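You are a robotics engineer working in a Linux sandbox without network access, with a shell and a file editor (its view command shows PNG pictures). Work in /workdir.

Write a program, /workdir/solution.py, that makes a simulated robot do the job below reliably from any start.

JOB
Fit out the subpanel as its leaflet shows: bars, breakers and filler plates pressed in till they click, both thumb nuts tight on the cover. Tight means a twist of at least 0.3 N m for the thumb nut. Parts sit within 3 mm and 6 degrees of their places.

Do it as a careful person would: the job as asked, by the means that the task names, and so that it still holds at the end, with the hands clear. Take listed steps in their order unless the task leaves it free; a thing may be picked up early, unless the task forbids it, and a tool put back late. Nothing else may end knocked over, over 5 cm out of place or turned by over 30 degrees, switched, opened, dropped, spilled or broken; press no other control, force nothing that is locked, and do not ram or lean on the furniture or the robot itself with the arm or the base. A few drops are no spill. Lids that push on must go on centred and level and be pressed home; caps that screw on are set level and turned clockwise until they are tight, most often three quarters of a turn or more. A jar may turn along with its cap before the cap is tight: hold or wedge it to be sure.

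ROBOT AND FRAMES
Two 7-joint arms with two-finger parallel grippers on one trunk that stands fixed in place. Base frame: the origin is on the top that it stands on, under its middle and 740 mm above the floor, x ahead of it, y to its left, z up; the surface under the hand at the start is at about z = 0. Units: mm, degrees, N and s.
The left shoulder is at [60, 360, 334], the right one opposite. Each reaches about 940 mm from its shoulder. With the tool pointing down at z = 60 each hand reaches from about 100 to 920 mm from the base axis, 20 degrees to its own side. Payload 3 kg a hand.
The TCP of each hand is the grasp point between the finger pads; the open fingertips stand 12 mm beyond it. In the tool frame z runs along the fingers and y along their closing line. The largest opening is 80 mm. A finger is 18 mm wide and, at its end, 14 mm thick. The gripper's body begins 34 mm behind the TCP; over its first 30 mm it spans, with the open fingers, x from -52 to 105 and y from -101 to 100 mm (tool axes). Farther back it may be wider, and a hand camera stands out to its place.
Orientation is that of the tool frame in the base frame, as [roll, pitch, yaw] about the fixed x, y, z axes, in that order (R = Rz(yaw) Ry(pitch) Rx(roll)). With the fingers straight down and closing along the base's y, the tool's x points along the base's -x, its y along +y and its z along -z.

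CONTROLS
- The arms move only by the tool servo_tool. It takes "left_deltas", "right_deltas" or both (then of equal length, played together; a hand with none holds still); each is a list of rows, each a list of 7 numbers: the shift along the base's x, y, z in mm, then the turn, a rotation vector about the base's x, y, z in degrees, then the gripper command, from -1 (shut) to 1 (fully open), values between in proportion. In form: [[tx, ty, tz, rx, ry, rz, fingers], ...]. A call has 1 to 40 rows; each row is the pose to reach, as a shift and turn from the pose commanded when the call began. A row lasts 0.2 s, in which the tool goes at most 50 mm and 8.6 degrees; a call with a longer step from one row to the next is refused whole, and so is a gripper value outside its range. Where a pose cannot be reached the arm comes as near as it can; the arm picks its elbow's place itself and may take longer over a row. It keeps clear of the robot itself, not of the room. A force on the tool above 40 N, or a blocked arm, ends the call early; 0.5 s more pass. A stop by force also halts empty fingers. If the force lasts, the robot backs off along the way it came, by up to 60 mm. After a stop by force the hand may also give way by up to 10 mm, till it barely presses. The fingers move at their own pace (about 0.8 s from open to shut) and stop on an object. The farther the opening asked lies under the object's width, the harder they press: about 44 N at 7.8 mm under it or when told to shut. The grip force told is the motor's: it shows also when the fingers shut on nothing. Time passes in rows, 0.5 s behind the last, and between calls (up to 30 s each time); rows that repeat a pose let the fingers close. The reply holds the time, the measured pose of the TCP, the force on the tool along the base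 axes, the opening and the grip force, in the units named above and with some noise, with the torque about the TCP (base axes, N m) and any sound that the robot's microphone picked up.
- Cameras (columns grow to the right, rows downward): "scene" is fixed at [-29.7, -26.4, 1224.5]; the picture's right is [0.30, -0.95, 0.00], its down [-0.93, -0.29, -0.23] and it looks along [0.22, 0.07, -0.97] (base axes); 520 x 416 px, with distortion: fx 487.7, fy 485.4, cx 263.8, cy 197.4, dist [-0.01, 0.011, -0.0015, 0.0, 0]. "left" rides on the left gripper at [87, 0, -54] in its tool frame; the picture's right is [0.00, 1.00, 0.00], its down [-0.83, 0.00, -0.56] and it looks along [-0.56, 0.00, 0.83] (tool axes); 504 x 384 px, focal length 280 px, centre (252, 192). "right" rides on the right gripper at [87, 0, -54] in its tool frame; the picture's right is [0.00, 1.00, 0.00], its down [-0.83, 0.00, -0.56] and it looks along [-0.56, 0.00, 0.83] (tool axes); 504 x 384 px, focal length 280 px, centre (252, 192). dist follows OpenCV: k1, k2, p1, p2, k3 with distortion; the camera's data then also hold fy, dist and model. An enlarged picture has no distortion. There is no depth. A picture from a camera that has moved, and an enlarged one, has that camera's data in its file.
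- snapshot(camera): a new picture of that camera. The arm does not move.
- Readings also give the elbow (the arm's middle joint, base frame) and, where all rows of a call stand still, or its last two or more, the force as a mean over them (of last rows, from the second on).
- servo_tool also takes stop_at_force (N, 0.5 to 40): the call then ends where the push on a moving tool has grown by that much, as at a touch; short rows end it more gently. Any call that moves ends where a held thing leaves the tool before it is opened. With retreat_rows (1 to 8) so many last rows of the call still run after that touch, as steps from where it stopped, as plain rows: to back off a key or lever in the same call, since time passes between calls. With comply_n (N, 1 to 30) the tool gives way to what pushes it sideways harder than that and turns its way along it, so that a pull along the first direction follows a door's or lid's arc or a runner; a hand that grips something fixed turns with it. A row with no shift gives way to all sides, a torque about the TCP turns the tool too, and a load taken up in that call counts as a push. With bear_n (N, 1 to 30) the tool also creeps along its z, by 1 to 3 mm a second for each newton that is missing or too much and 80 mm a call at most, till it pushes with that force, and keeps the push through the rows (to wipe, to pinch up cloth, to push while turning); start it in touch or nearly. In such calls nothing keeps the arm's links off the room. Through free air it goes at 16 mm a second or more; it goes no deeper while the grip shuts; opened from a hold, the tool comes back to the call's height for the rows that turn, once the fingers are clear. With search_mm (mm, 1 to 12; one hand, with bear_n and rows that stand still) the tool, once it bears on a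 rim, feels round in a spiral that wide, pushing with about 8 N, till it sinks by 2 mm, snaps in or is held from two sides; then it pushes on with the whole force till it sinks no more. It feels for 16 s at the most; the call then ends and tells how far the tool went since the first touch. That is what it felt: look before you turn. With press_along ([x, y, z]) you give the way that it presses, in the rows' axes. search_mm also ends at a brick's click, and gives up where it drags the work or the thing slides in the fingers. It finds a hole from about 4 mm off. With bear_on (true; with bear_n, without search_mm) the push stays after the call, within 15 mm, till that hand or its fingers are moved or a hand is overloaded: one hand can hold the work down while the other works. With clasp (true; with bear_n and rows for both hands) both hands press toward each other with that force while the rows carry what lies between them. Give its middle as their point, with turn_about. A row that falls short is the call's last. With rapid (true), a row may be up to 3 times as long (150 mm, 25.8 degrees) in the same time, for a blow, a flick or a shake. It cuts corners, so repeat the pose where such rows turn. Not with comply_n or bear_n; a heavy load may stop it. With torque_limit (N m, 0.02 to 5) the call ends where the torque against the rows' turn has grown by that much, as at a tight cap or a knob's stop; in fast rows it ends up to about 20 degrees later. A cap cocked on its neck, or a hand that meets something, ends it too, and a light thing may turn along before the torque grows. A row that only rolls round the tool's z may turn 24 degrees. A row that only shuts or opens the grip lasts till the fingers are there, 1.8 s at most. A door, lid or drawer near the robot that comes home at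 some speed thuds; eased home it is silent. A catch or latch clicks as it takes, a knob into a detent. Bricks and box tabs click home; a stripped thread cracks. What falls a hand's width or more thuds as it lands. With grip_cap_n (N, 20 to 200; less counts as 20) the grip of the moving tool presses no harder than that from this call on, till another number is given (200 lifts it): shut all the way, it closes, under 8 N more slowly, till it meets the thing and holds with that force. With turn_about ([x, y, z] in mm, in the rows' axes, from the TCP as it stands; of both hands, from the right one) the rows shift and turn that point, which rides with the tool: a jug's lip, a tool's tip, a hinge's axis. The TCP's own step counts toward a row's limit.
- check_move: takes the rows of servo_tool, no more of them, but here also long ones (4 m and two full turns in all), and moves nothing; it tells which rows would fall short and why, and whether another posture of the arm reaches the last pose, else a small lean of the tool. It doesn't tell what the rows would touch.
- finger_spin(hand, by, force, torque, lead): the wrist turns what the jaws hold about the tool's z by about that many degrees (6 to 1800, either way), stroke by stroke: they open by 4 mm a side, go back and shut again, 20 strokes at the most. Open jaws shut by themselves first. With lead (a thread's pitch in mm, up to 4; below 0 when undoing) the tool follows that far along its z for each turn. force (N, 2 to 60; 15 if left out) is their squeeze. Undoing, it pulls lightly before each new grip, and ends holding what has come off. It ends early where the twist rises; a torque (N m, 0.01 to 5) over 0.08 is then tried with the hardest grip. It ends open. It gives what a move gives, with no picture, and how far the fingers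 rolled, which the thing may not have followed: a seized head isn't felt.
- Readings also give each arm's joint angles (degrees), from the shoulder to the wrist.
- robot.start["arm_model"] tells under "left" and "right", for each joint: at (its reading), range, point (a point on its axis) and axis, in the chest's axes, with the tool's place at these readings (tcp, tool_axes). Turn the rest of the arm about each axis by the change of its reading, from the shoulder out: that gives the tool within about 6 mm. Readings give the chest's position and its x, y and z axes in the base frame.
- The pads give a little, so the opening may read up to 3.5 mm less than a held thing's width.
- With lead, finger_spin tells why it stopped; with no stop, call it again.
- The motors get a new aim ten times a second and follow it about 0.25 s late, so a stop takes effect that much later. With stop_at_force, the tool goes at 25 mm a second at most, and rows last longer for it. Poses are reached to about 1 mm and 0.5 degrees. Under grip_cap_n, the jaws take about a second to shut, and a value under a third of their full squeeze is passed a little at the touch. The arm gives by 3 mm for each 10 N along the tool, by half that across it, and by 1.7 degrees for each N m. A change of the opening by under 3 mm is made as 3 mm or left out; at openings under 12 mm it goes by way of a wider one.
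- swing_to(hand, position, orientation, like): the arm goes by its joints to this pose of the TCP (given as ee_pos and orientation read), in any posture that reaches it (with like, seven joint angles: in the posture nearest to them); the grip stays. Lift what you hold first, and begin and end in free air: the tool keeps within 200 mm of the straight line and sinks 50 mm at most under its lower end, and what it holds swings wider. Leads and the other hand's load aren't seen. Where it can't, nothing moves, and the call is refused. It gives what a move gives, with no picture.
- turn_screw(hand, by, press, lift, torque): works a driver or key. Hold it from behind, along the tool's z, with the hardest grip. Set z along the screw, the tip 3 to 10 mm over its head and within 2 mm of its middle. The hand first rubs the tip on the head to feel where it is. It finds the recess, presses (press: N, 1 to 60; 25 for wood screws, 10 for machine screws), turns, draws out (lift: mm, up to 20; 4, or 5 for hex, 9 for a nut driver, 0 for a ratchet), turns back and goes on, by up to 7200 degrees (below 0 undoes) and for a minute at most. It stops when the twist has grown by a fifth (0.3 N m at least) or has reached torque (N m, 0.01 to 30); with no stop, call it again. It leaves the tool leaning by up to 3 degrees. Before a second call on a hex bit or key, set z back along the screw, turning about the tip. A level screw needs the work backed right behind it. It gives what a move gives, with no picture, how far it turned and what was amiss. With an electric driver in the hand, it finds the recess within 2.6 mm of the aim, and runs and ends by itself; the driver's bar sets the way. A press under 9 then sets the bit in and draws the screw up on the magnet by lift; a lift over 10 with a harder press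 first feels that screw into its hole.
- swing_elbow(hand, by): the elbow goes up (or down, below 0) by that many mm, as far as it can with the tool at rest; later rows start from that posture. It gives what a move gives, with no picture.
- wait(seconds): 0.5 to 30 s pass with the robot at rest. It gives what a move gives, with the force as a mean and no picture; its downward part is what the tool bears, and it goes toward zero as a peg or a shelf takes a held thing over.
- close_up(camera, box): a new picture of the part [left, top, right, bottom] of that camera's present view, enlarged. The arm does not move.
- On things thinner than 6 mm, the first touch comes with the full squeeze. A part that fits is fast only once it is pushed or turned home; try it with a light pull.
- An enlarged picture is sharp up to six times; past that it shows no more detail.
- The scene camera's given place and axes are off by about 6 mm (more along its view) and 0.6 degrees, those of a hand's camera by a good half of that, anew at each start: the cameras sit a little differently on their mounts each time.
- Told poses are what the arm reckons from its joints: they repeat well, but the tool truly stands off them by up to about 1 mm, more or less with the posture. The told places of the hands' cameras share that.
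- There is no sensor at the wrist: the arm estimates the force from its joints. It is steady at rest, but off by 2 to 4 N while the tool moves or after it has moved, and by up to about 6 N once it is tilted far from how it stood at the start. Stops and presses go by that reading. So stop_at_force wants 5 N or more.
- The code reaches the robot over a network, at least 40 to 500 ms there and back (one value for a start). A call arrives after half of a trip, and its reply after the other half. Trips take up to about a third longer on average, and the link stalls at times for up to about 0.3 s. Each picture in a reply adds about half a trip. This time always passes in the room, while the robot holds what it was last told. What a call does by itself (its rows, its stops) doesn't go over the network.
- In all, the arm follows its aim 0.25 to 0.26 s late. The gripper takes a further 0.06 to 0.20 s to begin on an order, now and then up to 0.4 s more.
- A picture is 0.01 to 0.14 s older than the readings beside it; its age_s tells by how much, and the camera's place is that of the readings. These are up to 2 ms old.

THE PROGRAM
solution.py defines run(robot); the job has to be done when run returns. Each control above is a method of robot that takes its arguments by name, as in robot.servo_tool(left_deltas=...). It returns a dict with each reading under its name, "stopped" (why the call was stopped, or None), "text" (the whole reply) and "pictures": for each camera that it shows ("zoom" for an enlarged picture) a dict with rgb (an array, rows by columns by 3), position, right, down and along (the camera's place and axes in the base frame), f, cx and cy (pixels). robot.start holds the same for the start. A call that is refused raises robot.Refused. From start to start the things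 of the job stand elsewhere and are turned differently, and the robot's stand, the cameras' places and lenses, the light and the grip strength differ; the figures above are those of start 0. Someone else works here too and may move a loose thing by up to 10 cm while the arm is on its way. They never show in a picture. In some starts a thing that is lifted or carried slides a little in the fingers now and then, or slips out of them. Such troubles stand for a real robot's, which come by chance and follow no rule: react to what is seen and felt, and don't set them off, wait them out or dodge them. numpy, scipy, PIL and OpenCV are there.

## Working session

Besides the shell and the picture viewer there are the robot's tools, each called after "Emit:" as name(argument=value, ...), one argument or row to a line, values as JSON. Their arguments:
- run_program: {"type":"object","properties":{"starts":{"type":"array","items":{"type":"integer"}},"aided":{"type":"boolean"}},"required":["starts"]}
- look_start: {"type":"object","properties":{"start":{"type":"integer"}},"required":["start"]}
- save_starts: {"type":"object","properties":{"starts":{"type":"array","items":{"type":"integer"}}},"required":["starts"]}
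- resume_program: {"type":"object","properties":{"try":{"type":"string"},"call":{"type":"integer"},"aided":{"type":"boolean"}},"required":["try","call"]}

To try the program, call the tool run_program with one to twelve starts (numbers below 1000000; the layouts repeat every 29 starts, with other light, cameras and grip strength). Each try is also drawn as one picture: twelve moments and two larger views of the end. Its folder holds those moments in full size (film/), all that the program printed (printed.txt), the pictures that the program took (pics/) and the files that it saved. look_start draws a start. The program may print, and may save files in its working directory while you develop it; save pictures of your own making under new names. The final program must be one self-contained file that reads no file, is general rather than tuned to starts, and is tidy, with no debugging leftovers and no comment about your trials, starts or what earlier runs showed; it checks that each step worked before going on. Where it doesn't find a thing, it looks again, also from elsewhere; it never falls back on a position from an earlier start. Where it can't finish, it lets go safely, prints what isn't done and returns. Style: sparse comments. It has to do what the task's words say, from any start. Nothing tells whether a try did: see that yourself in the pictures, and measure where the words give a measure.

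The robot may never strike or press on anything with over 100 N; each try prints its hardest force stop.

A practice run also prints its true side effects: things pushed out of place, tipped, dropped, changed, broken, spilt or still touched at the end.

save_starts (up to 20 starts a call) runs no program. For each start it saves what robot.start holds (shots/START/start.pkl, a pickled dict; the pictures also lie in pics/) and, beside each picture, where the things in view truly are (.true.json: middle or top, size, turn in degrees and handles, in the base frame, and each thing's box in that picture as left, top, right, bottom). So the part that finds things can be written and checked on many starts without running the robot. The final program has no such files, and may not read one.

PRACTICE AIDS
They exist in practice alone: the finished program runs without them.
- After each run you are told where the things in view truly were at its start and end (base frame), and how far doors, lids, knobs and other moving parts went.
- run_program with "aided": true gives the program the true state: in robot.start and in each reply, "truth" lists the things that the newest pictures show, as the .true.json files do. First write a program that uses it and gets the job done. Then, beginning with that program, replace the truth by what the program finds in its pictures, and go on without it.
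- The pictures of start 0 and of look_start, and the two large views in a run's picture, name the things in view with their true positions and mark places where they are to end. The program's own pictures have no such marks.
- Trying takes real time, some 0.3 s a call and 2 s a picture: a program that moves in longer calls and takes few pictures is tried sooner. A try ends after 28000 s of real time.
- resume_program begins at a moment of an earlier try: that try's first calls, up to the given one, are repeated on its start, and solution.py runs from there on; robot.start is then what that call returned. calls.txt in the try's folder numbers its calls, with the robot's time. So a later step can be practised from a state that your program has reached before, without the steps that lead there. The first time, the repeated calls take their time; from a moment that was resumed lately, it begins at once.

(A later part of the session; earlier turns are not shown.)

```bash
cd /workdir && cp -r src bak/ctx5start && cat src/a_head.py src/b_kin.py src/f_clear.py src/g_arm.py
```

```text
"""Fits out the subpanel with two arms: bars, breakers, cover, thumb nuts and filler plates."""
import collections
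import contextlib
import functools
import itertools
import operator
import re
from dataclasses import dataclass, field

import cv2
import numpy as np
from scipy.sparse.csgraph import dijkstra
from scipy.spatial.transform import Rotation

X, Y, Z = np.eye(3)
HANDS = ("left", "right")
CHANCE = np.random.default_rng(0)


# ---------------------------------------------------------------- poses (4 x 4, mm and degrees)

def shift(x=0.0, y=0.0, z=0.0):
    pose = np.eye(4)
    pose[:3, 3] = x, y, z
    return pose


def turn(axis, degrees=1.0):
    pose = np.eye(4)
    pose[:3, :3] = cv2.Rodrigues(np.radians(degrees) * np.asarray(axis, float))[0]
    return pose


def inverse(pose):
    out = np.eye(4)
    out[:3, :3] = pose[:3, :3].T
    out[:3, 3] = -pose[:3, :3].T @ pose[:3, 3]
    return out


def apply(pose, points):
    return np.asarray(points, float) @ pose[:3, :3].T + pose[:3, 3]


def between(start, end):
    """Shift and rotation vector, in base axes, that lead from one pose to the other."""
    spin = Rotation.from_matrix(end[:3, :3] @ start[:3, :3].T).as_rotvec(degrees=True)
    return np.r_[end[:3, 3] - start[:3, 3], spin]


def stepped(pose, step):
    out = turn(step[3:]) @ pose
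    out[:3, 3] = pose[:3, 3] + step[:3]
    return out


def apart(a, b):
    step = between(a, b)
    return np.linalg.norm(step[:3]), np.linalg.norm(step[3:])


def unit(v):
    v = np.asarray(v, float)
    return v / (np.linalg.norm(v, axis=-1, keepdims=True) + 1e-12)


def above(pose, height):
    return shift(z=height) @ pose


DOWN = turn(Y, 180)


# ---------------------------------------------------------------- kinematics

class Chain:
    """Forward and inverse kinematics of one arm, for many postures at once."""

    RADII = np.array([68, 68, 66, 66, 66, 62, 62, 62, 62, 62, 50, 58, 58])
    MOST_FOLD = 174.0

    def __init__(self, start, hand):
        model = start["arm_model"][hand]
        chest = shift(*start["chest position"])
        chest[:3, :3] = np.transpose(start["chest axes"])
        self.zero = np.array(model["at"])
        self.low, self.high = np.transpose(model["range"])
        self.high[3] = min(self.high[3], self.MOST_FOLD)
        self.points = apply(chest, model["point"])
        self.axes = unit(np.array(model["axis"]) @ chest[:3, :3].T)
        self.skews = np.cross(np.eye(3)[None], self.axes[:, None])
        tool = shift(*model["tcp"])
        tool[:3, :3] = np.transpose(model["tool_axes"])
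        self.tool = chest @ tool

    def forward(self, joints):
        """Tool poses, joint points and joint axes."""
        angles = np.radians(np.atleast_2d(joints) - self.zero)
        frame = np.tile(np.eye(4), (len(angles), 1, 1))
        points, axes = [], []
        for angle, point, axis, skew in zip(angles.T, self.points, self.axes, self.skews):
            points.append(frame[:, :3, :3] @ point + frame[:, :3, 3])
            axes.append(frame[:, :3, :3] @ axis)
            link = np.tile(np.eye(4), (len(angles), 1, 1))
            link[:, :3, :3] += np.sin(angle)[:, None, None] * skew + (1 - np.cos(angle))[:, None, None] * (skew @ skew)
            link[:, :3, 3] = point - link[:, :3, :3] @ point
            frame = frame @ link
        return frame @ self.tool, np.stack(points, 1), np.stack(axes, 1)

    def strain(self, joints):
        """How awkward the postures are, and the slope of that by joint."""
        over = np.maximum(0, joints - self.high + 25) + np.minimum(0, joints - self.low - 25)
        weights = np.array([0.3, 0, 1, 0, 0.3, 0, 0.03]) / 90 ** 2
        return ((over / 15) ** 2 + weights * joints ** 2).sum(-1), 2 * over / 15 ** 2 + 2 * weights * joints

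    def solve(self, targets, seeds, rounds=60, ease=1.0):
        """Postures for the targets, found from the seeds, and their strain (infinite where out of reach)."""
        targets = np.asarray(targets)
        joints = np.array(np.broadcast_to(seeds, (len(targets), 7)), float)
        for left in range(rounds, 0, -1):
            tools, points, axes = self.forward(joints)
            spin = Rotation.from_matrix(targets[:, :3, :3] @ tools[:, :3, :3].transpose(0, 2, 1)).as_rotvec()
            error = np.concatenate([(targets[:, :3, 3] - tools[:, :3, 3]) / 400, spin], 1)
            jacobian_t = np.concatenate([np.cross(axes, tools[:, None, :3, 3] - points) / 400, axes], 2)
            jacobian = jacobian_t.transpose(0, 2, 1)
            relax = np.radians(np.clip(-250 * ease * self.strain(joints)[1], -5, 5)) * (left > 6)
            rest = error - (jacobian @ relax[..., None])[..., 0]
            solved = np.linalg.solve(jacobian @ jacobian_t + 1e-3 * np.eye(6), rest[..., None])
            step = np.degrees((jacobian_t @ solved)[..., 0] + relax)
            step /= np.maximum(1, np.abs(step).max(1, keepdims=True) / 20)
            joints = np.clip(joints + step, self.low + 3, self.high - 3)
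        reached = np.linalg.norm(error, axis=1) < 0.004
        return joints, np.where(reached, self.strain(joints)[0], np.inf)

    def seeds(self, targets):
        """Postures to start the search from: three rolls of the wrist, with the elbow up or out to either side."""
        reach = targets[:, :2, 3] - 150 * targets[:, :2, 2] - self.points[0, :2]
        seeds = np.array([[-side, -10, side, 130, 0, 60, (self.low[6] + self.high[6]) / 2 + roll]
                          for side in (0, -70, 70) for roll in (-110, 0, 110)])[:, None].repeat(len(targets), 1)
        seeds[3:, :, 1] = np.where(np.linalg.norm(reach, axis=1) < 350, -45, 30)
        seeds[..., 0] += np.degrees(np.arctan2(reach[:, 1], reach[:, 0])) * np.sign(self.axes[0, 2])
        return np.clip(seeds, self.low + 10, self.high - 10)

    def body(self, joints):
        """Tool poses, and the middles of the balls that stand for the links."""
        tools, points, axes = self.forward(joints)
        shoulder, upper, elbow, wrist = points.transpose(1, 0, 2)[1:5]
        forearm = axes[:, 4] * ((wrist - elbow) * axes[:, 4]).sum(1, keepdims=True)
        return tools, np.stack([shoulder - 60 * axes[:, 1], shoulder + 60 * axes[:, 1],
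                                *[shoulder + share * (upper - shoulder) for share in (0.35, 0.6, 0.85)],
                                elbow - 50 * axes[:, 3], elbow + 50 * axes[:, 3],
                                *[wrist - share * forearm for share in (0.85, 0.6, 0.38)],
                                wrist - 0.2 * forearm + 55 * axes[:, 5], wrist + 70 * axes[:, 5], wrist], 1)


# ---------------------------------------------------------------- clearance

@functools.lru_cache(maxsize=None)
def gripper(opening):
    """The hand and its wrist in the tool frame."""
    return Shape(*finger_blocks(opening),
                 (ANY, span(18), span(100), (-42, -34)), (ANY, span(20.5), span(102), (-64, -42)),
                 (ANY, span(25), span(104), (-110, -64)), (ANY, (-53, -20), span(18), (-84, -45)),
                 (ANY, (74, 107), span(14), (-84, -48)), (ANY, (20, 80), span(6), (-105, -68)),
                 (ANY, span(33), (-90, 0), (-156, -112)), (ANY, span(8), (0, 104), (-130, -110)),
                 (ANY, span(46), span(46), (-290, -108), 2))


def extent(axes, halves, curved):
    parts = np.abs(axes) * halves[:, None]
    return (parts * ~curved[:, None]).sum(2) + np.linalg.norm(parts * curved[:, None], axis=2)


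def gaps(poses, shape, things, enough=40.0):
    """How far the shape at each pose keeps from the things at least, by separating axes."""
    least = np.full(len(poses), float(enough))
    middles, halves, curved = shape.solids
    places = poses[:, :3, :3] @ shape.middle + poses[:, :3, 3]
    for thing in things:
        near = np.flatnonzero(np.linalg.norm(places - thing.middle, axis=1) < shape.radius + thing.shape.radius + least)
        local = inverse(thing.pose) @ poses[near]
        frames = local[:, :3, :3].transpose(0, 2, 1)
        their_middles, their_halves, their_curved = thing.shape.solids
        offsets = (middles @ frames + local[:, None, :3, 3])[:, :, None] - their_middles
        rough = (np.abs(offsets) - (halves @ np.abs(frames))[:, :, None] - their_halves).max(3)
        index, own, their = np.nonzero(rough < least[near, None, None])
        offset, frame = offsets[index, own, their][:, None], frames[index]
        closest = offset - np.clip(offset @ frame.transpose(0, 2, 1), -halves[own, None], halves[own, None]) @ frame
        crossed = np.cross(np.eye(3)[:, None], frame[:, None]).reshape(-1, 9, 3)
        axes = np.concatenate([np.broadcast_to(np.eye(3), frame.shape), frame, crossed, closest * their_curved[their, None]], 1)
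        axes = np.where(np.abs(axes).max(2, keepdims=True) > 1e-4, unit(axes), Z)
        gap = (np.abs((axes * offset).sum(2)) - extent(axes, their_halves[their], their_curved[their])
               - extent(axes @ frame.transpose(0, 2, 1), halves[own], curved[own]))
        np.minimum.at(least, near[index], gap.max(1))
    return least


# ---------------------------------------------------------------- one arm

GUARD, SHOULDER_GUARD = 18.0, 132.0  # the robot refuses to bring its own links any nearer to each other
SWING_FOLD = 159.0  # it swings to no tighter elbow than this, though it servos there
PARKS = np.array([[-55.0, -15, 0, 125, 0, 70, 0], [0, -35, 0, 90, 0, 100, 0]])


class Setback(Exception):
    """A step did not go as planned."""


class Refusal(Setback):
    """The robot declined a call."""


def unfolded(joints):
    return joints + np.maximum(0, joints[..., 3:4] - SWING_FOLD) * (0, 0, 0, -1, 0, 1, 0)


class Arm:
    """An arm with its hand and camera; `load` is the thing held, with its pose in the tool frame."""

    def __init__(self, robot, hand, readings, things):
        self.robot, self.hand, self.readings, self.things = robot, hand, readings, things
        self.chain, self.eye = Chain(robot.start, hand), Eye()
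        self.opening, self.load, self.grasp, self.other = 80.0, None, None, None
        self.refused, self.failed, self.clicked = [], [], False

    def reading(self, name):
        return np.array(self.readings[f"{self.hand}_{name}"], float)

    @property
    def pose(self):
        pose = shift(*self.reading("ee_pos"))
        pose[:3, :3] = Rotation.from_euler("xyz", self.reading("orientation"), degrees=True).as_matrix()
        return pose

    @property
    def joints(self):
        return self.reading("joint angles")

    @property
    def width(self):
        return float(self.reading("width"))

    @property
    def held(self):
        return self.load.at(self.pose @ self.load.pose)

    def call(self, control, **arguments):
        try:
            reply = getattr(self.robot, control)(**arguments)
        except self.robot.Refused as refusal:
            raise Refusal(f"{control} was refused: {refusal}") from refusal
        self.readings.update(reply)
        self.clicked |= bool(re.search("heard:.*(snap|click)", reply["text"]))
        if "left the tool" in (reply["stopped"] or ""):
            self.readings.update(self.robot.wait(seconds=1.5))
        return reply

    def room(self, joints, others=PARKS, working=False):
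        """Clearance of each posture from the things, the arm itself and the other arm in the best of its given postures.

        A working hand may come near the things, so only the links are then kept from them."""
        tools, balls = self.chain.body(joints)
        carried = [Thing("hand", np.eye(4), gripper(round(self.width)))] + ([self.load] if self.load and not working else [])

        def from_balls(middles, radii):
            local = (middles - tools[:, None, :3, 3]) @ tools[:, :3, :3]
            return [(thing.distance(local) - radii).min(1) for thing in carried]

        def from_things(things):
            return [] if working else [gaps(tools @ thing.pose, thing.shape, things) for thing in carried]

        def from_other(posture):
            (tool,), (theirs,) = self.other.chain.body(posture)
            hand, load = Thing("hand", tool, gripper(round(self.other.width))), self.other.load
            shoulder = theirs[:2] + 100 * unit(theirs[:2] - theirs[1::-1])
            return np.min([(np.linalg.norm(balls[:, :, None] - theirs, axis=3) - Chain.RADII[:, None] - Chain.RADII).min((1, 2)) - GUARD,
                           np.linalg.norm(balls[:, -1:] - shoulder, axis=2).min(1) - SHOULDER_GUARD,
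                           (hand.distance(balls) - Chain.RADII).min(1), *from_balls(theirs, Chain.RADII),
                           *from_things([hand, load.at(tool @ load.pose)] if load else [hand])], 0)

        least = [np.max([from_other(posture) for posture in np.atleast_2d(others)], 0),
                 *from_balls(balls[:, :9], Chain.RADII[:9]), *from_things([*self.things, CLUTTER]),
                 *[10 * (np.abs(np.atleast_2d(joints) - posture)[:, :6].max(1) - 8) for posture in self.refused]]
        for thing in self.things:
            if thing.shape.radius > 100:
                first = 5 if thing.name == "arm base" else 0
                least.append((thing.distance(balls[:, first:]) - Chain.RADII[first:]).min(1) - GUARD * (thing.name == "mast"))
        return np.min(least, 0)

    def postures(self, targets, margin=10.0):
        """The easiest clear posture for each target, and its cost (infinite where there is none)."""
        targets = np.asarray(targets)
        seeds = self.chain.seeds(targets)
        best, cost = seeds[0].copy(), np.full(len(targets), np.inf)
        for group, ease in ((seeds[:3], 1.0), (seeds[3:], 0.2)):
            wanted = np.flatnonzero(np.isinf(cost))
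            if len(wanted):
                joints, strain = self.chain.solve(np.tile(targets[wanted], (len(group), 1, 1)), group[:, wanted].reshape(-1, 7), ease=ease)
                for posture, matters in ((joints, True), (unfolded(joints), joints[:, 3] > SWING_FOLD)):
                    some = np.flatnonzero(np.isfinite(strain) & matters)
                    if len(some):
                        strain[some[self.room(posture[some]) < margin]] = np.inf
                strain = (strain + 0.5 * (joints[:, 3] > SWING_FOLD)).reshape(len(group), -1)
                best[wanted], cost[wanted] = joints[strain.argmin(0) * len(wanted) + np.arange(len(wanted))], strain.min(0)
        return best, cost

    def swing(self, joints, pose=None):
        pose = self.chain.forward(joints)[0][0] if pose is None else pose
        orientation = Rotation.from_matrix(pose[:3, :3]).as_euler("xyz", degrees=True)
        reply = self.call("swing_to", hand=self.hand, position=pose[:3, 3].tolist(), orientation=orientation.tolist(), like=joints.tolist())
        if reply["stopped"] or apart(self.pose, pose)[0] > 15:
            raise Setback(f"the {self.hand} arm did not get through: {reply['stopped']}")

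    def route(self, goal):
        """Postures that lead to the goal with straight moves of the joints, clear of everything."""
        ends = np.array([self.joints, goal])
        tools = self.chain.forward(ends)[0]
        wanted = np.minimum(25, self.room(ends, self.other.joints) - 3)

        def leg(a, b):
            return np.linspace(a, b, int(np.abs(b - a).max() / 1.5) + 2)

        def clear(joints):
            grown = wanted + np.maximum(0, np.abs(joints[:, None] - ends).max(2) - 10) / 2
            return self.room(joints, self.other.joints) > np.minimum(25, grown.min(1))

        if clear(leg(*ends)).all():
            return self.stages(leg(*ends))
        raised = [self.chain.solve(shift(z=rise) @ tools @ shift(z=-back), ends, 20, 0)[0] for rise, back in ((70, 0), (0, 120), (150, 60))]
        tucked = np.array([[end[0], -25, 0, 115, 0, 85, end[6]] for end in ends])
        stops = np.concatenate([*raised, tucked, [pair.mean(0) for pair in (*raised, tucked)]])
        stops = np.concatenate([stops, *[stops + CHANCE.normal(0, spread, stops.shape) for spread in (8, 15, 25, 40)]])
        stops = np.clip(stops, self.chain.low + 5, self.chain.high - 5)
        stops = np.concatenate([ends, stops[clear(stops)]])
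        costs, sound = np.abs(stops[:, None] - stops).max(2) + 30, set()
        for _ in range(250):
            onward, way = dijkstra(costs, indices=1, return_predecessors=True)[1], [0]
            while onward[way[-1]] >= 0:
                way.append(onward[way[-1]])
            if way == [0]:
                break
            for a, b in zip(way, way[1:]):
                if (a, b) not in sound and not clear(leg(stops[a], stops[b])).all():
                    costs[a, b] = costs[b, a] = np.inf
                    break
                sound.add((a, b))
            else:
                return [stop for a, b in zip(way, way[1:]) for stop in self.stages(leg(stops[a], stops[b]))]
        raise Setback(f"no clear way for the {self.hand} arm")

    def stages(self, leg):
        """Halves a leg till the tool neither strays nor sinks much on any piece."""
        places = self.chain.forward(leg)[0][:, :3, 3]
        stray = np.linalg.norm(places - np.linspace(places[0], places[-1], len(leg)), axis=1).max()
        if stray < 150 and places[:, 2].min() > places[[0, -1], 2].min() - 30:
            return [leg[-1]]
        return self.stages(leg[:len(leg) // 2 + 1]) + self.stages(leg[len(leg) // 2:])

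    def travel(self, pose, joints, alone=True):
        if alone:
            merit = [min(self.room(joints, park)[0], 35) - np.abs(park - self.other.joints).max() / 20 for park in PARKS]
            self.other.park(PARKS[np.argmax(merit)])
        if self.joints[3] > SWING_FOLD + 2:
            self.move(self.chain.forward(unfolded(self.joints))[0][0], 12)
        folded = joints[3] > SWING_FOLD
        for attempt in range(4):
            stops = self.route(unfolded(joints))
            try:
                while stops:
                    self.swing(stops[0], None if stops[1:] or folded else pose)
                    stops.pop(0)
            except Refusal:
                if attempt:
                    self.refused.append(stops[0])
                    if not stops[1:]:
                        break
                else:
                    self.move(shift(20, 0, 30) @ self.pose, 10)
                continue
            if folded and self.move(pose, 12):
                break
            self.call("wait", seconds=0.5)
            return
        raise Setback(f"the {self.hand} arm found no way")

    def park(self, posture=PARKS[0]):
        if np.abs(self.joints - posture).max() > 10:
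            self.travel(None, posture, alone=False)

    def move(self, target, pace=30.0, hold=0, **options):
        """Goes straight to the target at `pace` mm a row; gives why it did not get there, if it did not."""
        step = between(self.pose, target)
        count = min(40 - hold, int(max(np.linalg.norm(step[:3]) / pace, np.linalg.norm(step[3:]) / min(8.0, pace / 2))) + 1)
        rows = [[*(step * min(1.0, k / count)).tolist(), self.opening / 40 - 1] for k in range(1, count + hold + 1)]
        stopped = self.call("servo_tool", **{f"{self.hand}_deltas": rows}, **options)["stopped"]
        return stopped or ("fell short" if max(apart(self.pose, target)) > 3 else None)

    def feel(self, target, pace=5.0, force=10.0, hold=0):
        """Goes slowly to the target, or till the tool touches something."""
        return self.move(target, pace, hold, stop_at_force=force)

    def bear(self, force, **options):
        self.move(self.pose, hold=12, bear_n=force, press_along=[0, 0, -1], **options)

    @contextlib.contextmanager
    def dip(self):
        """However the work inside ends, the hand then rises to where it was."""
        height = self.pose[2, 3]
        try:
            yield
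        finally:
            for _ in range(3):
                if self.pose[2, 3] < height - 4:
                    self.move(above(self.pose, height - self.pose[2, 3]), 12, hold=1)

    def ease(self):
        """Gives way till the tool barely presses."""
        for _ in range(3):
            force = self.reading("wrist_force")
            if np.linalg.norm(force) > 7:
                self.move(shift(*force * (0.2, 0.2, 0.3)) @ self.pose, 5)

    def grip(self, opening):
        self.opening = float(np.clip(opening, 0, 80))
        self.move(self.pose, hold=1)

    def look(self, point=None, size=170.0):
        """A picture of all in sight, or an enlarged one that spans `size` mm round a point."""
        if point is None:
            return View(self.call("snapshot", camera=self.hand)["pictures"][self.hand], self.eye, self.width)
        lens = self.robot.start["pictures"][self.hand]
        full = np.array(lens["rgb"].shape[1::-1], float)
        local = apply(inverse(self.pose @ Eye.MOUNT @ self.eye.error), point)
        half = full / 2 * np.clip(lens["f"] * size / max(local[2], 1) / full[1], 1 / 6, 1)
        middle = np.clip((lens["cx"], lens["cy"]) + lens["f"] * local[:2] / max(local[2], 1), half, full - half)
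        reply = self.call("close_up", camera=self.hand, box=np.r_[middle - half, middle + half].tolist())
        return View(reply["pictures"]["zoom"], self.eye, self.width)

    def face(self, point, distance, yaws=range(0, 360, 45), leans=(6, 20, 34)):
        """Brings the camera to look down at the point, from the handiest of these directions."""
        ways = list(itertools.product(yaws, leans))
        poses = np.array([turn(Z, yaw) @ turn(Y, 34 - lean) @ DOWN for yaw, lean in ways])
        poses[:, :3, 3] = point - (poses @ Eye.MOUNT @ shift(z=distance))[:, :3, 3]
        joints, cost = self.postures(poses, 25)
        cost += np.abs(joints - self.joints).max(1) / 100 + np.array(ways)[:, 1] / 30
        if np.isinf(cost.min()):
            raise Setback(f"the {self.hand} camera cannot get a view")
        self.travel(poses[cost.argmin()], joints[cost.argmin()])
```

```bash
cd /workdir && cat src/h_room.py src/i_grasp.py
```

```text
# ---------------------------------------------------------------- taking stock

TRUST = operator.attrgetter("trust")
LOOKOUTS = [(520, 330), (220, 330), (220, 60), (520, 60), (540, -200), (220, -200), (220, -450), (540, -450)]
FAR_LOOKOUTS = [(380, -560), (380, -320), (100, -150), (380, -70), (680, -300), (400, 200), (100, 150), (600, 520), (280, 600)]
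TILTING = (50, 50, 1, 1, 1, 50)


class Room:
    """What is known of the bench and the things on it, and the looking that keeps it so."""

    def __init__(self, robot, names):
        self.things, readings = [BENCH, *STANDS], dict(robot.start)
        self.arms = self.left, self.right = [Arm(robot, hand, readings, self.things) for hand in HANDS]
        self.left.other, self.right.other = self.right, self.left
        self.wanted, self.panel = collections.Counter(names), None
        self.doubts = []

    def others(self, *but):
        return [thing for thing in self.things if thing not in but]

    def named(self, *names):
        return [thing for thing in self.things if thing.name in names]

    def missing(self):
        return self.wanted - collections.Counter(thing.name for thing in self.things + [arm.load for arm in self.arms if arm.load])

    def forget(self, part):
        self.things.remove(part)
        self.doubts.append(part.middle)

    def face(self, point, distance, **ways):
        """Looks at the point with the nearer arm, or else with the other; None if neither can."""
        for arm in self.arms if point[1] > 60 else self.arms[::-1]:
            with contextlib.suppress(Setback):
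                arm.face(np.array(point, float), distance, **ways)
                return arm

    def best_fit(self, name, poses, views, slack=RESTING):
        """The best fit of a large thing to the views, with how well they bear it out as its trust."""
        found = []
        for pose in poses:
            thing = Thing(name, pose)
            thing.pose, share = fit(thing, views, self.things, slack, (20, 14, 10, 6, 4, 3))
            thing.trust = share * max(agreement(view, thing, self.things)[0] for view in views)
            found.append(thing)
        return max(found, key=TRUST)

    def find_large(self, name, views, spot, spread, slack=RESTING, **options):
        rough = [Thing(name, search(view, name, spot, self.things, spread, **options)[0][1]) for view in views]
        poses = [search(view, name, thing.middle, self.things, 60, **options)[0][1] for view, thing in zip(views, rough)]
        return self.best_fit(name, poses, views, slack)

    def find_panel(self):
        views = []
        for x, near, far in ((340, -40, 300), (480, 60, 200), (220, 100, 140), (400, -300, 500)):
            for arm, y in ((self.left, far), (self.right, near)):
                arm.face((x, y, 0), 520, yaws=(0, -30, 30), leans=(10,))
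                views.append(arm.look())
                arm.eye.learn_bench([view for view in views if view.eye is arm.eye])
            self.panel = self.find_large("panel", views[-2:], (x, (near + far) / 2), 330, yaws=range(0, 360, 12))
            if self.panel.trust > 0.15:
                self.things.append(self.panel)
                return
        raise Setback("the subpanel was not found")

    def find_leaflet(self):
        x, y, _ = self.panel.middle
        views = [arm.look() for side in (-30, 90) if (arm := self.face((x + 330, y + side, 100), 470, yaws=(0, -30, 30), leans=(25, 12)))]
        poses = [shift(x + back, y + side) @ turn(Z, -90) @ turn(X, 62) for back in range(190, 330, 40) for side in range(-80, 201, 40)]
        leaflet = self.best_fit("leaflet", poses, views)
        self.things.append(leaflet)
        return leaflet, views

    def calibrate(self, arm):
        views = []
        for yaw, lean, distance, along in ((90, 6, 440, 80), (90, 34, 190, -30), (0, 34, 430, -80), (0, 6, 200, 0),
                                           (-90, 6, 440, -80), (-90, 34, 190, 30), (-180, 15, 400, 80), (-180, 20, 200, 0)):
            yaw = yaw if arm is self.left else -yaw
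            with contextlib.suppress(Setback):
                arm.face(apply(self.panel.pose, (along, 0, 40)), distance, yaws=(yaw, yaw - 20, yaw + 20), leans=(lean,))
                views += [arm.look(apply(self.panel.pose, (x, 0, 30)), 200) for x in (-70, 70)]
        if len(views) < 8:
            raise Setback(f"the {arm.hand} camera cannot see the subpanel from enough sides")
        fits = [fit(self.panel.at(self.panel.pose @ shift(x)), views, [BENCH], reaches=(12, 8, 6)) for x in (0, -PITCH, PITCH)]
        self.panel.pose = max(fits, key=operator.itemgetter(1))[0]
        calibrate(self.panel, views)

    def find_cover(self):
        for spot in (*self.doubts, (350, 500), (350, 350), (300, 680), (400, 150), (400, -100), (400, -350)):
            arm = self.face((*spot[:2], 0), 500)
            if not arm:
                continue
            view = arm.look()
            floors = (14, 45, 75) if np.linalg.norm(spot[:2] - self.panel.middle[:2]) < 200 else (14,)
            cover = max((self.find_large("cover", [view], spot, 330, TILTING, floor=floor) for floor in floors), key=TRUST)
            if cover.trust > 0.15:
                sides = ((-90, -60, -120, -30, -150), (90, 60, 120, 30, 150))
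                views = [view] + [arm.look(cover.middle, 400) for yaws in sides if (arm := self.face(cover.middle, 380, yaws=yaws, leans=(25,)))]
                cover.pose, share = fit(cover, views, self.things, FREE, (20, 14, 10, 6, 4, 2, 1))
                if share > 0.35:
                    self.things.append(cover)
                    if not self.named("rest"):
                        self.things.append(self.find_large("rest", views, cover.middle, 150))
                    return

    def take_stock(self, spot, height=450.0):
        """Checks the known parts round a spot, and enlarges each patch there that may be another one."""
        arm = self.face((*spot[:2], 0), height)
        if not arm:
            return
        wide, names = arm.look(), [name for name in KEY_PAINTS if self.wanted[name]]

        def steep(point):
            return np.linalg.norm((point - wide.pose[:3, 3])[:2]) < 0.75 * wide.pose[2, 3]

        for part in self.named(*names):
            match, _, sight = agreement(wide, part, self.others(part))
            if steep(part.middle) and sight > 0.8 and match < 0.6:
                self.things.remove(part)
                self.things += filter(None, [locate(arm.look(part.middle), [part.name], part.middle, self.things, hint=part.pose)])
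        for paint in dict.fromkeys(KEY_PAINTS[name] for name in names):
            for patch in spots(wide, paint, self.things)[:8]:
                if steep(patch) and all(thing.distance(patch) > 4 for thing in self.things):
                    alike = [name for name in names if KEY_PAINTS[name] == paint]
                    self.things += filter(None, [locate(arm.look(patch), alike, patch, self.things)])
        for name in names:
            for spare in sorted(self.named(name), key=TRUST, reverse=True)[self.wanted[name]:]:
                self.things.remove(spare)

    def get_bearings(self):
        self.find_panel()
        leaflet, views = self.find_leaflet()
        for arm in self.arms[::-1]:
            self.calibrate(arm)
        leaflet.pose = fit(leaflet, views, self.others(leaflet), reaches=(10, 6, 3))[0]
        self.find_cover()
        for spot in LOOKOUTS:
            self.take_stock(spot)
        self.search_on(FAR_LOOKOUTS)

    def search_on(self, lookouts, height=380.0):
        for spot in lookouts:
            if self.missing().keys() - {"cover"}:
                self.take_stock(spot, height)

    def account(self, name):
        """Looks again wherever something went amiss, and all over if no part of this name is known."""
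        if self.missing()["cover"] and (self.doubts or name == "cover"):
            self.find_cover()
        doubts, self.doubts = self.doubts, []
        for spot in doubts:
            self.take_stock(spot, 340)
        self.search_on([spot + 110 * way for spot in doubts for way in (X, Y, -X, -Y)])
        if not self.named(name):
            self.search_on(np.array(LOOKOUTS + FAR_LOOKOUTS) + CHANCE.uniform(-60, 60, 2))
        if not self.named(name):
            raise Setback(f"no {name} was found")


# ---------------------------------------------------------------- grasps

HOVER, MOST_LEAN = 100.0, 55.0
COST = operator.attrgetter("cost")


@dataclass(eq=False)
class Grasp:
    """The tool's pose in a part's frame."""
    pose: np.ndarray
    width: float
    cost: float = 0.0
    sure: bool = True

    def opening(self, spare):
        return min(80, round(self.width + spare))


@dataclass
class Hold:
    """A grasp that an arm can take on a part at a pose."""
    cost: float
    arm: Arm
    grasp: Grasp
    pose: np.ndarray


def pinches(part):
    """Closing line, width, middle, how far the fingertips may pass the middle, and cost."""
    if part.kind == "breaker":
        half = part.shape.halves[0, 0]
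        across = [(X, 2 * half, middle, 20, 0.3) for middle in ((0, 0, 42), (0, -14, 26), (0, 14, 26))]
        return across + [pinch for deep, cost in ((half - 2.5, 0), (8 - half, 2)) for pinch in (
            (Y, 46, (0, 0, 54), (deep, 9, 9), cost), (Z, 58, (0, 17, 29), (deep, 10, 10), cost + 0.5),
            *[(Z, 44, (0, y, 22), (deep, 9, 9), cost + 1) for y in (-34, 34)])]
    if part.kind == "bar":
        return ([(Y, 16, (x, 0, 8), (20, 20, 6), abs(x) / 40) for x in (0, -12, 12, -24, 24, -40, 40)]
                + [(Z, 24, (x, 0, 12), (20, 5.4, 20), abs(x) / 80) for x in (0, -20, 20, -38, 38)])
    if part.kind == "plate":
        return [(Y, 28, (0, 0, 20), 9, 0), (X, 10, (0, 0, 20), 9, 1), (Y, 56, (0, 0, 9), 7, 1)]
    if part.kind == "nut":
        return [(turn(Z, yaw)[:3, 0], 26.6, (0, 0, 12), (11, 11, deep), cost) for yaw in range(0, 180, 30) for deep, cost in ((8, 0), (3.5, 1))]
    return [(Y, 14, (0, -21, 14), (20, 20, 9), 0)]


@functools.lru_cache(maxsize=None)
def grasps(name):
    part, found = Thing(name, np.eye(4)), []
    for closing, width, middle, limits, cost in pinches(part):
        for angle, side in itertools.product(range(0, 360, 15), (1, -1)):
            back = np.round(turn(closing, angle)[:3, :3] @ (X if closing[2] else Z), 9)
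            pose = np.eye(4)
            pose[:3, :3] = np.transpose([np.cross(back, side * closing), side * closing, -back])
            pose[:3, 3] = middle + np.sign(back) * np.maximum(0, np.abs(pose[:3, :3]) @ (9, 0, 12) - limits)
            if gaps(pose[None], gripper(round(width) + 4), [part])[0] > 0.5:
                found.append(Grasp(pose, width, cost))
    return found


def can_seat(part, grasp):
    """Whether the tool stands straight, central and deep enough on the part to put it in."""
    widths, lean, aside, height = {"bar": ((16,), 20, 30, 18), "breaker": ((46,), 8, 6, 67), "plate": ((10, 28), 8, 6, 27),
                                   "nut": ((26.6,), 4, 3, 25), "cover": ((14,), 36, 25, 32)}[part.kind]
    x, _, z = grasp.pose[:3, 3]
    return grasp.sure and grasp.width in widths and leans(grasp.pose[None])[0] < lean and abs(x) < aside and z < height


@functools.lru_cache(maxsize=None)
def stands_it_up(name, grasp):
    """Whether a part held so can be set upright on the bench."""
    tools = np.array(twins(Thing(name, np.eye(4)))) @ grasp.pose
    return ((leans(tools) < MOST_LEAN) & (gaps(tools, gripper(grasp.opening(14)), [BENCH]) > 0.8)).any()


def leans(tools):
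    return np.degrees(np.arccos(np.clip(-tools[:, 2, 2], -1, 1)))


def squared(part):
    """The pose that a leaning bar takes as the jaws shut on it."""
    if part.kind != "bar" or abs(part.pose[2, 2]) > 0.5:
        return part.pose
    up = part.pose[:3, 2]
    return nudged(part.pose, np.r_[0, 0, 0, unit(np.cross(Z, up)) * np.degrees(np.arcsin(up[2]))], shift(*part.middle))


def standoff(tools):
    """Where a leaning tool comes down, before it goes in sideways."""
    poses = np.array(tools)
    poses[..., :2, 3] -= 7 * poses[..., :2, 2]
    return poses


def approaches(arm, tools):
    """Postures above the tool poses from which the arm can come straight down, and their cost."""
    joints, cost = arm.postures(above(standoff(tools), HOVER), 3)
    lower, strain = arm.chain.solve(tools, joints, 12, 0)
    return joints, np.where(arm.room(lower, working=True) > 8, np.sqrt(np.maximum(cost, strain)), np.inf)


def holds(arms, choices, around, spare, margin):
    """The pairs of part pose and grasp that each arm can get to, with the jaws `spare` mm wider than the part."""
    if not choices:
        return []
    tools = np.array([pose @ grasp.pose for pose, grasp in choices])
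    lean = leans(tools)
    openings, gap = np.array([grasp.opening(spare) for _, grasp in choices]), np.full(len(tools), -np.inf)
    for opening in np.unique(openings[lean < MOST_LEAN]):
        some = np.flatnonzero((openings == opening) & (lean < MOST_LEAN))
        some = some[gaps(tools[some], gripper(opening), [BENCH]) > min(margin, 0.8)]
        path = np.concatenate([tools[some], *[above(standoff(tools[some]), rise) for rise in (0, 25, 55)]])
        gap[some] = gaps(path, gripper(opening), [thing for thing in around if thing is not BENCH], 12).reshape(4, -1).min(0)
    clear, found = np.flatnonzero(gap > margin), []
    for arm in arms if len(clear) else ():
        far = np.linalg.norm(tools[clear, :2, 3] - arm.chain.points[0, :2], axis=1)
        cost = 0.7 * approaches(arm, tools[clear])[1] + (lean[clear] / 45) ** 2 + ((12 - gap[clear]) / 7) ** 2 + (far / 800) ** 4
        for tool in arm.failed:
            cost += 3 * np.exp(-np.sum(((tools[clear] - tool) / (0.6, 0.6, 0.6, 25)) ** 2, (1, 2)))
        found += [Hold(value + choices[k][1].cost, arm, choices[k][1], choices[k][0]) for k, value in zip(clear, cost) if value < np.inf]
    return sorted(found, key=COST)


def presses(part):
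    """Ways to set the fingertips on top of a part, as grasps."""
    pose = squared(part)
    points = apply(pose, part.shape.edges[0])
    top = apply(inverse(pose), points[points[:, 2] > points[:, 2].max() - 1.5])
    size, middle = np.ptp(top, axis=0), apply(pose, (top.min(0) + top.max(0)) / 2)
    along = pose[:3, size.argmax()]
    found = []
    for yaw, lean in itertools.product(range(0, 360, 30), (0, -20, 20, -40, 40)):
        tool = shift(*middle) @ turn(Z, np.degrees(np.arctan2(along[1], along[0])) + 90 + yaw) @ turn(Y, lean) @ DOWN
        spread = 0 if yaw % 180 else np.clip(size.max() - 45, 0, 50)
        found.append(Grasp(inverse(pose) @ tool @ shift(-9 * np.sign(-tool[2, 0].round(3)), 0, -12), spread, (not spread) + abs(lean) / 20))
    return found


def best_drag(arms, part, around):
    """A press on a part that cannot be grasped where it lies, and a pose to slide it to where it can."""
    pose, pivot, solid = squared(part), shift(*part.middle), [thing for thing in around if thing is not BENCH]
    starts = holds(arms, [(pose, press) for press in presses(part)], around, 0, 2.5)[:10]
    steps = np.array([[*far * turn(Z, way)[:3, 0], 0, 0, yaw] for way in range(0, 360, 30)
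                      for far in (15, 35, 60, 100, 150, 210) for yaw in range(-90, 91, 30)])
    paths = np.array([[nudged(pose, share * step, pivot) for share in np.linspace(0.1, 1, 10)] for step in steps])
    least = min(4, gaps(pose[None], part.shape, solid)[0] - 1)
    clear = np.flatnonzero(gaps(paths.reshape(-1, 4, 4), part.shape, solid, 5).reshape(len(paths), -1).min(1) > least)
    upright = [grasp for grasp in grasps(part.name) if leans((pose @ grasp.pose)[None])[0] < 7]
    tools = np.array([path[-1] @ grasp.pose for path in paths[clear] for grasp in upright]).reshape(-1, 4, 4)
    room = gaps(tools, gripper(60), solid, 15).reshape(len(clear), len(upright))
    effort = np.linalg.norm(steps[clear] / (12, 12, 1, 1, 1, 10), axis=1) - room.max(1, initial=-99)
    for k in np.argsort(effort)[:120] if starts else ():
        path = paths[clear[k]]
        if not holds(arms, [(path[-1], grasp) for grasp, gap in zip(upright, room[k]) if gap > 4], around, 16, 4):
            continue
        for start in starts:
            tools = path @ start.grasp.pose
            if gaps(tools, gripper(start.grasp.opening(0)), solid, 5).min() > 2.5:
                joints, strain = start.arm.chain.solve(tools, approaches(start.arm, (pose @ start.grasp.pose)[None])[0], 30, 0)
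                if np.isfinite(strain).all() and start.arm.room(joints, working=True).min() > 8:
                    return start, path[-1]


@functools.lru_cache(maxsize=None)
def elbow_room(giving, taking):
    """How far two hands on the same part keep apart while one comes and the other goes."""
    poses = [inverse(giving.pose @ shift(z=-back)) @ taking.pose @ shift(z=-out) for back, out in ((0, 0), (0, 30), (0, 60), (30, 0), (60, 0))]
    return gaps(np.array(poses), gripper(taking.opening(20)), [Thing("hand", np.eye(4), gripper(giving.opening(14)))]).min()


def meetings(giver, taking, spot):
    """Poses and postures, the handiest first, in which the giver offers its load to the other hand, held back from it."""
    offer = giver.load.pose @ taking.pose @ shift(z=-70)
    mean = Z + offer[:3, 2]
    level = np.eye(4)
    level[:3, :3] = Rotation.align_vectors([-Z, X], [unit(mean) if np.linalg.norm(mean) > 0.2 else -X, unit(Z - offer[:3, 2])])[0].as_matrix()
    tools = np.array([shift(spot[0], spot[1], height) @ turn(Z, yaw) @ turn(Y, pitch) @ level
                      for height in (150, 230) for yaw in range(0, 360, 30) for pitch in (0, -20, 20)])
    (own, cost), (their, their_cost) = giver.postures(tools, 20), giver.other.postures(tools @ offer, 20)
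    closer, strain = giver.other.chain.solve(tools @ offer @ shift(z=70), their, 12, 0)
    cost = cost + np.maximum(their_cost, strain) + giver.chain.solve(tools @ shift(z=-70), own, 12, 0)[1] + tools[:, 2, 3] / 150
    cost[gaps(tools @ offer @ shift(z=70), gripper(60), giver.things) < 15] = np.inf
    for k in np.argsort(cost)[:np.isfinite(cost).sum()]:
        if giver.other.room(np.array([their[k], closer[k]]), own[k], working=True).min() > 25:
            yield (tools[k], own[k]), (tools[k] @ offer, their[k])
```

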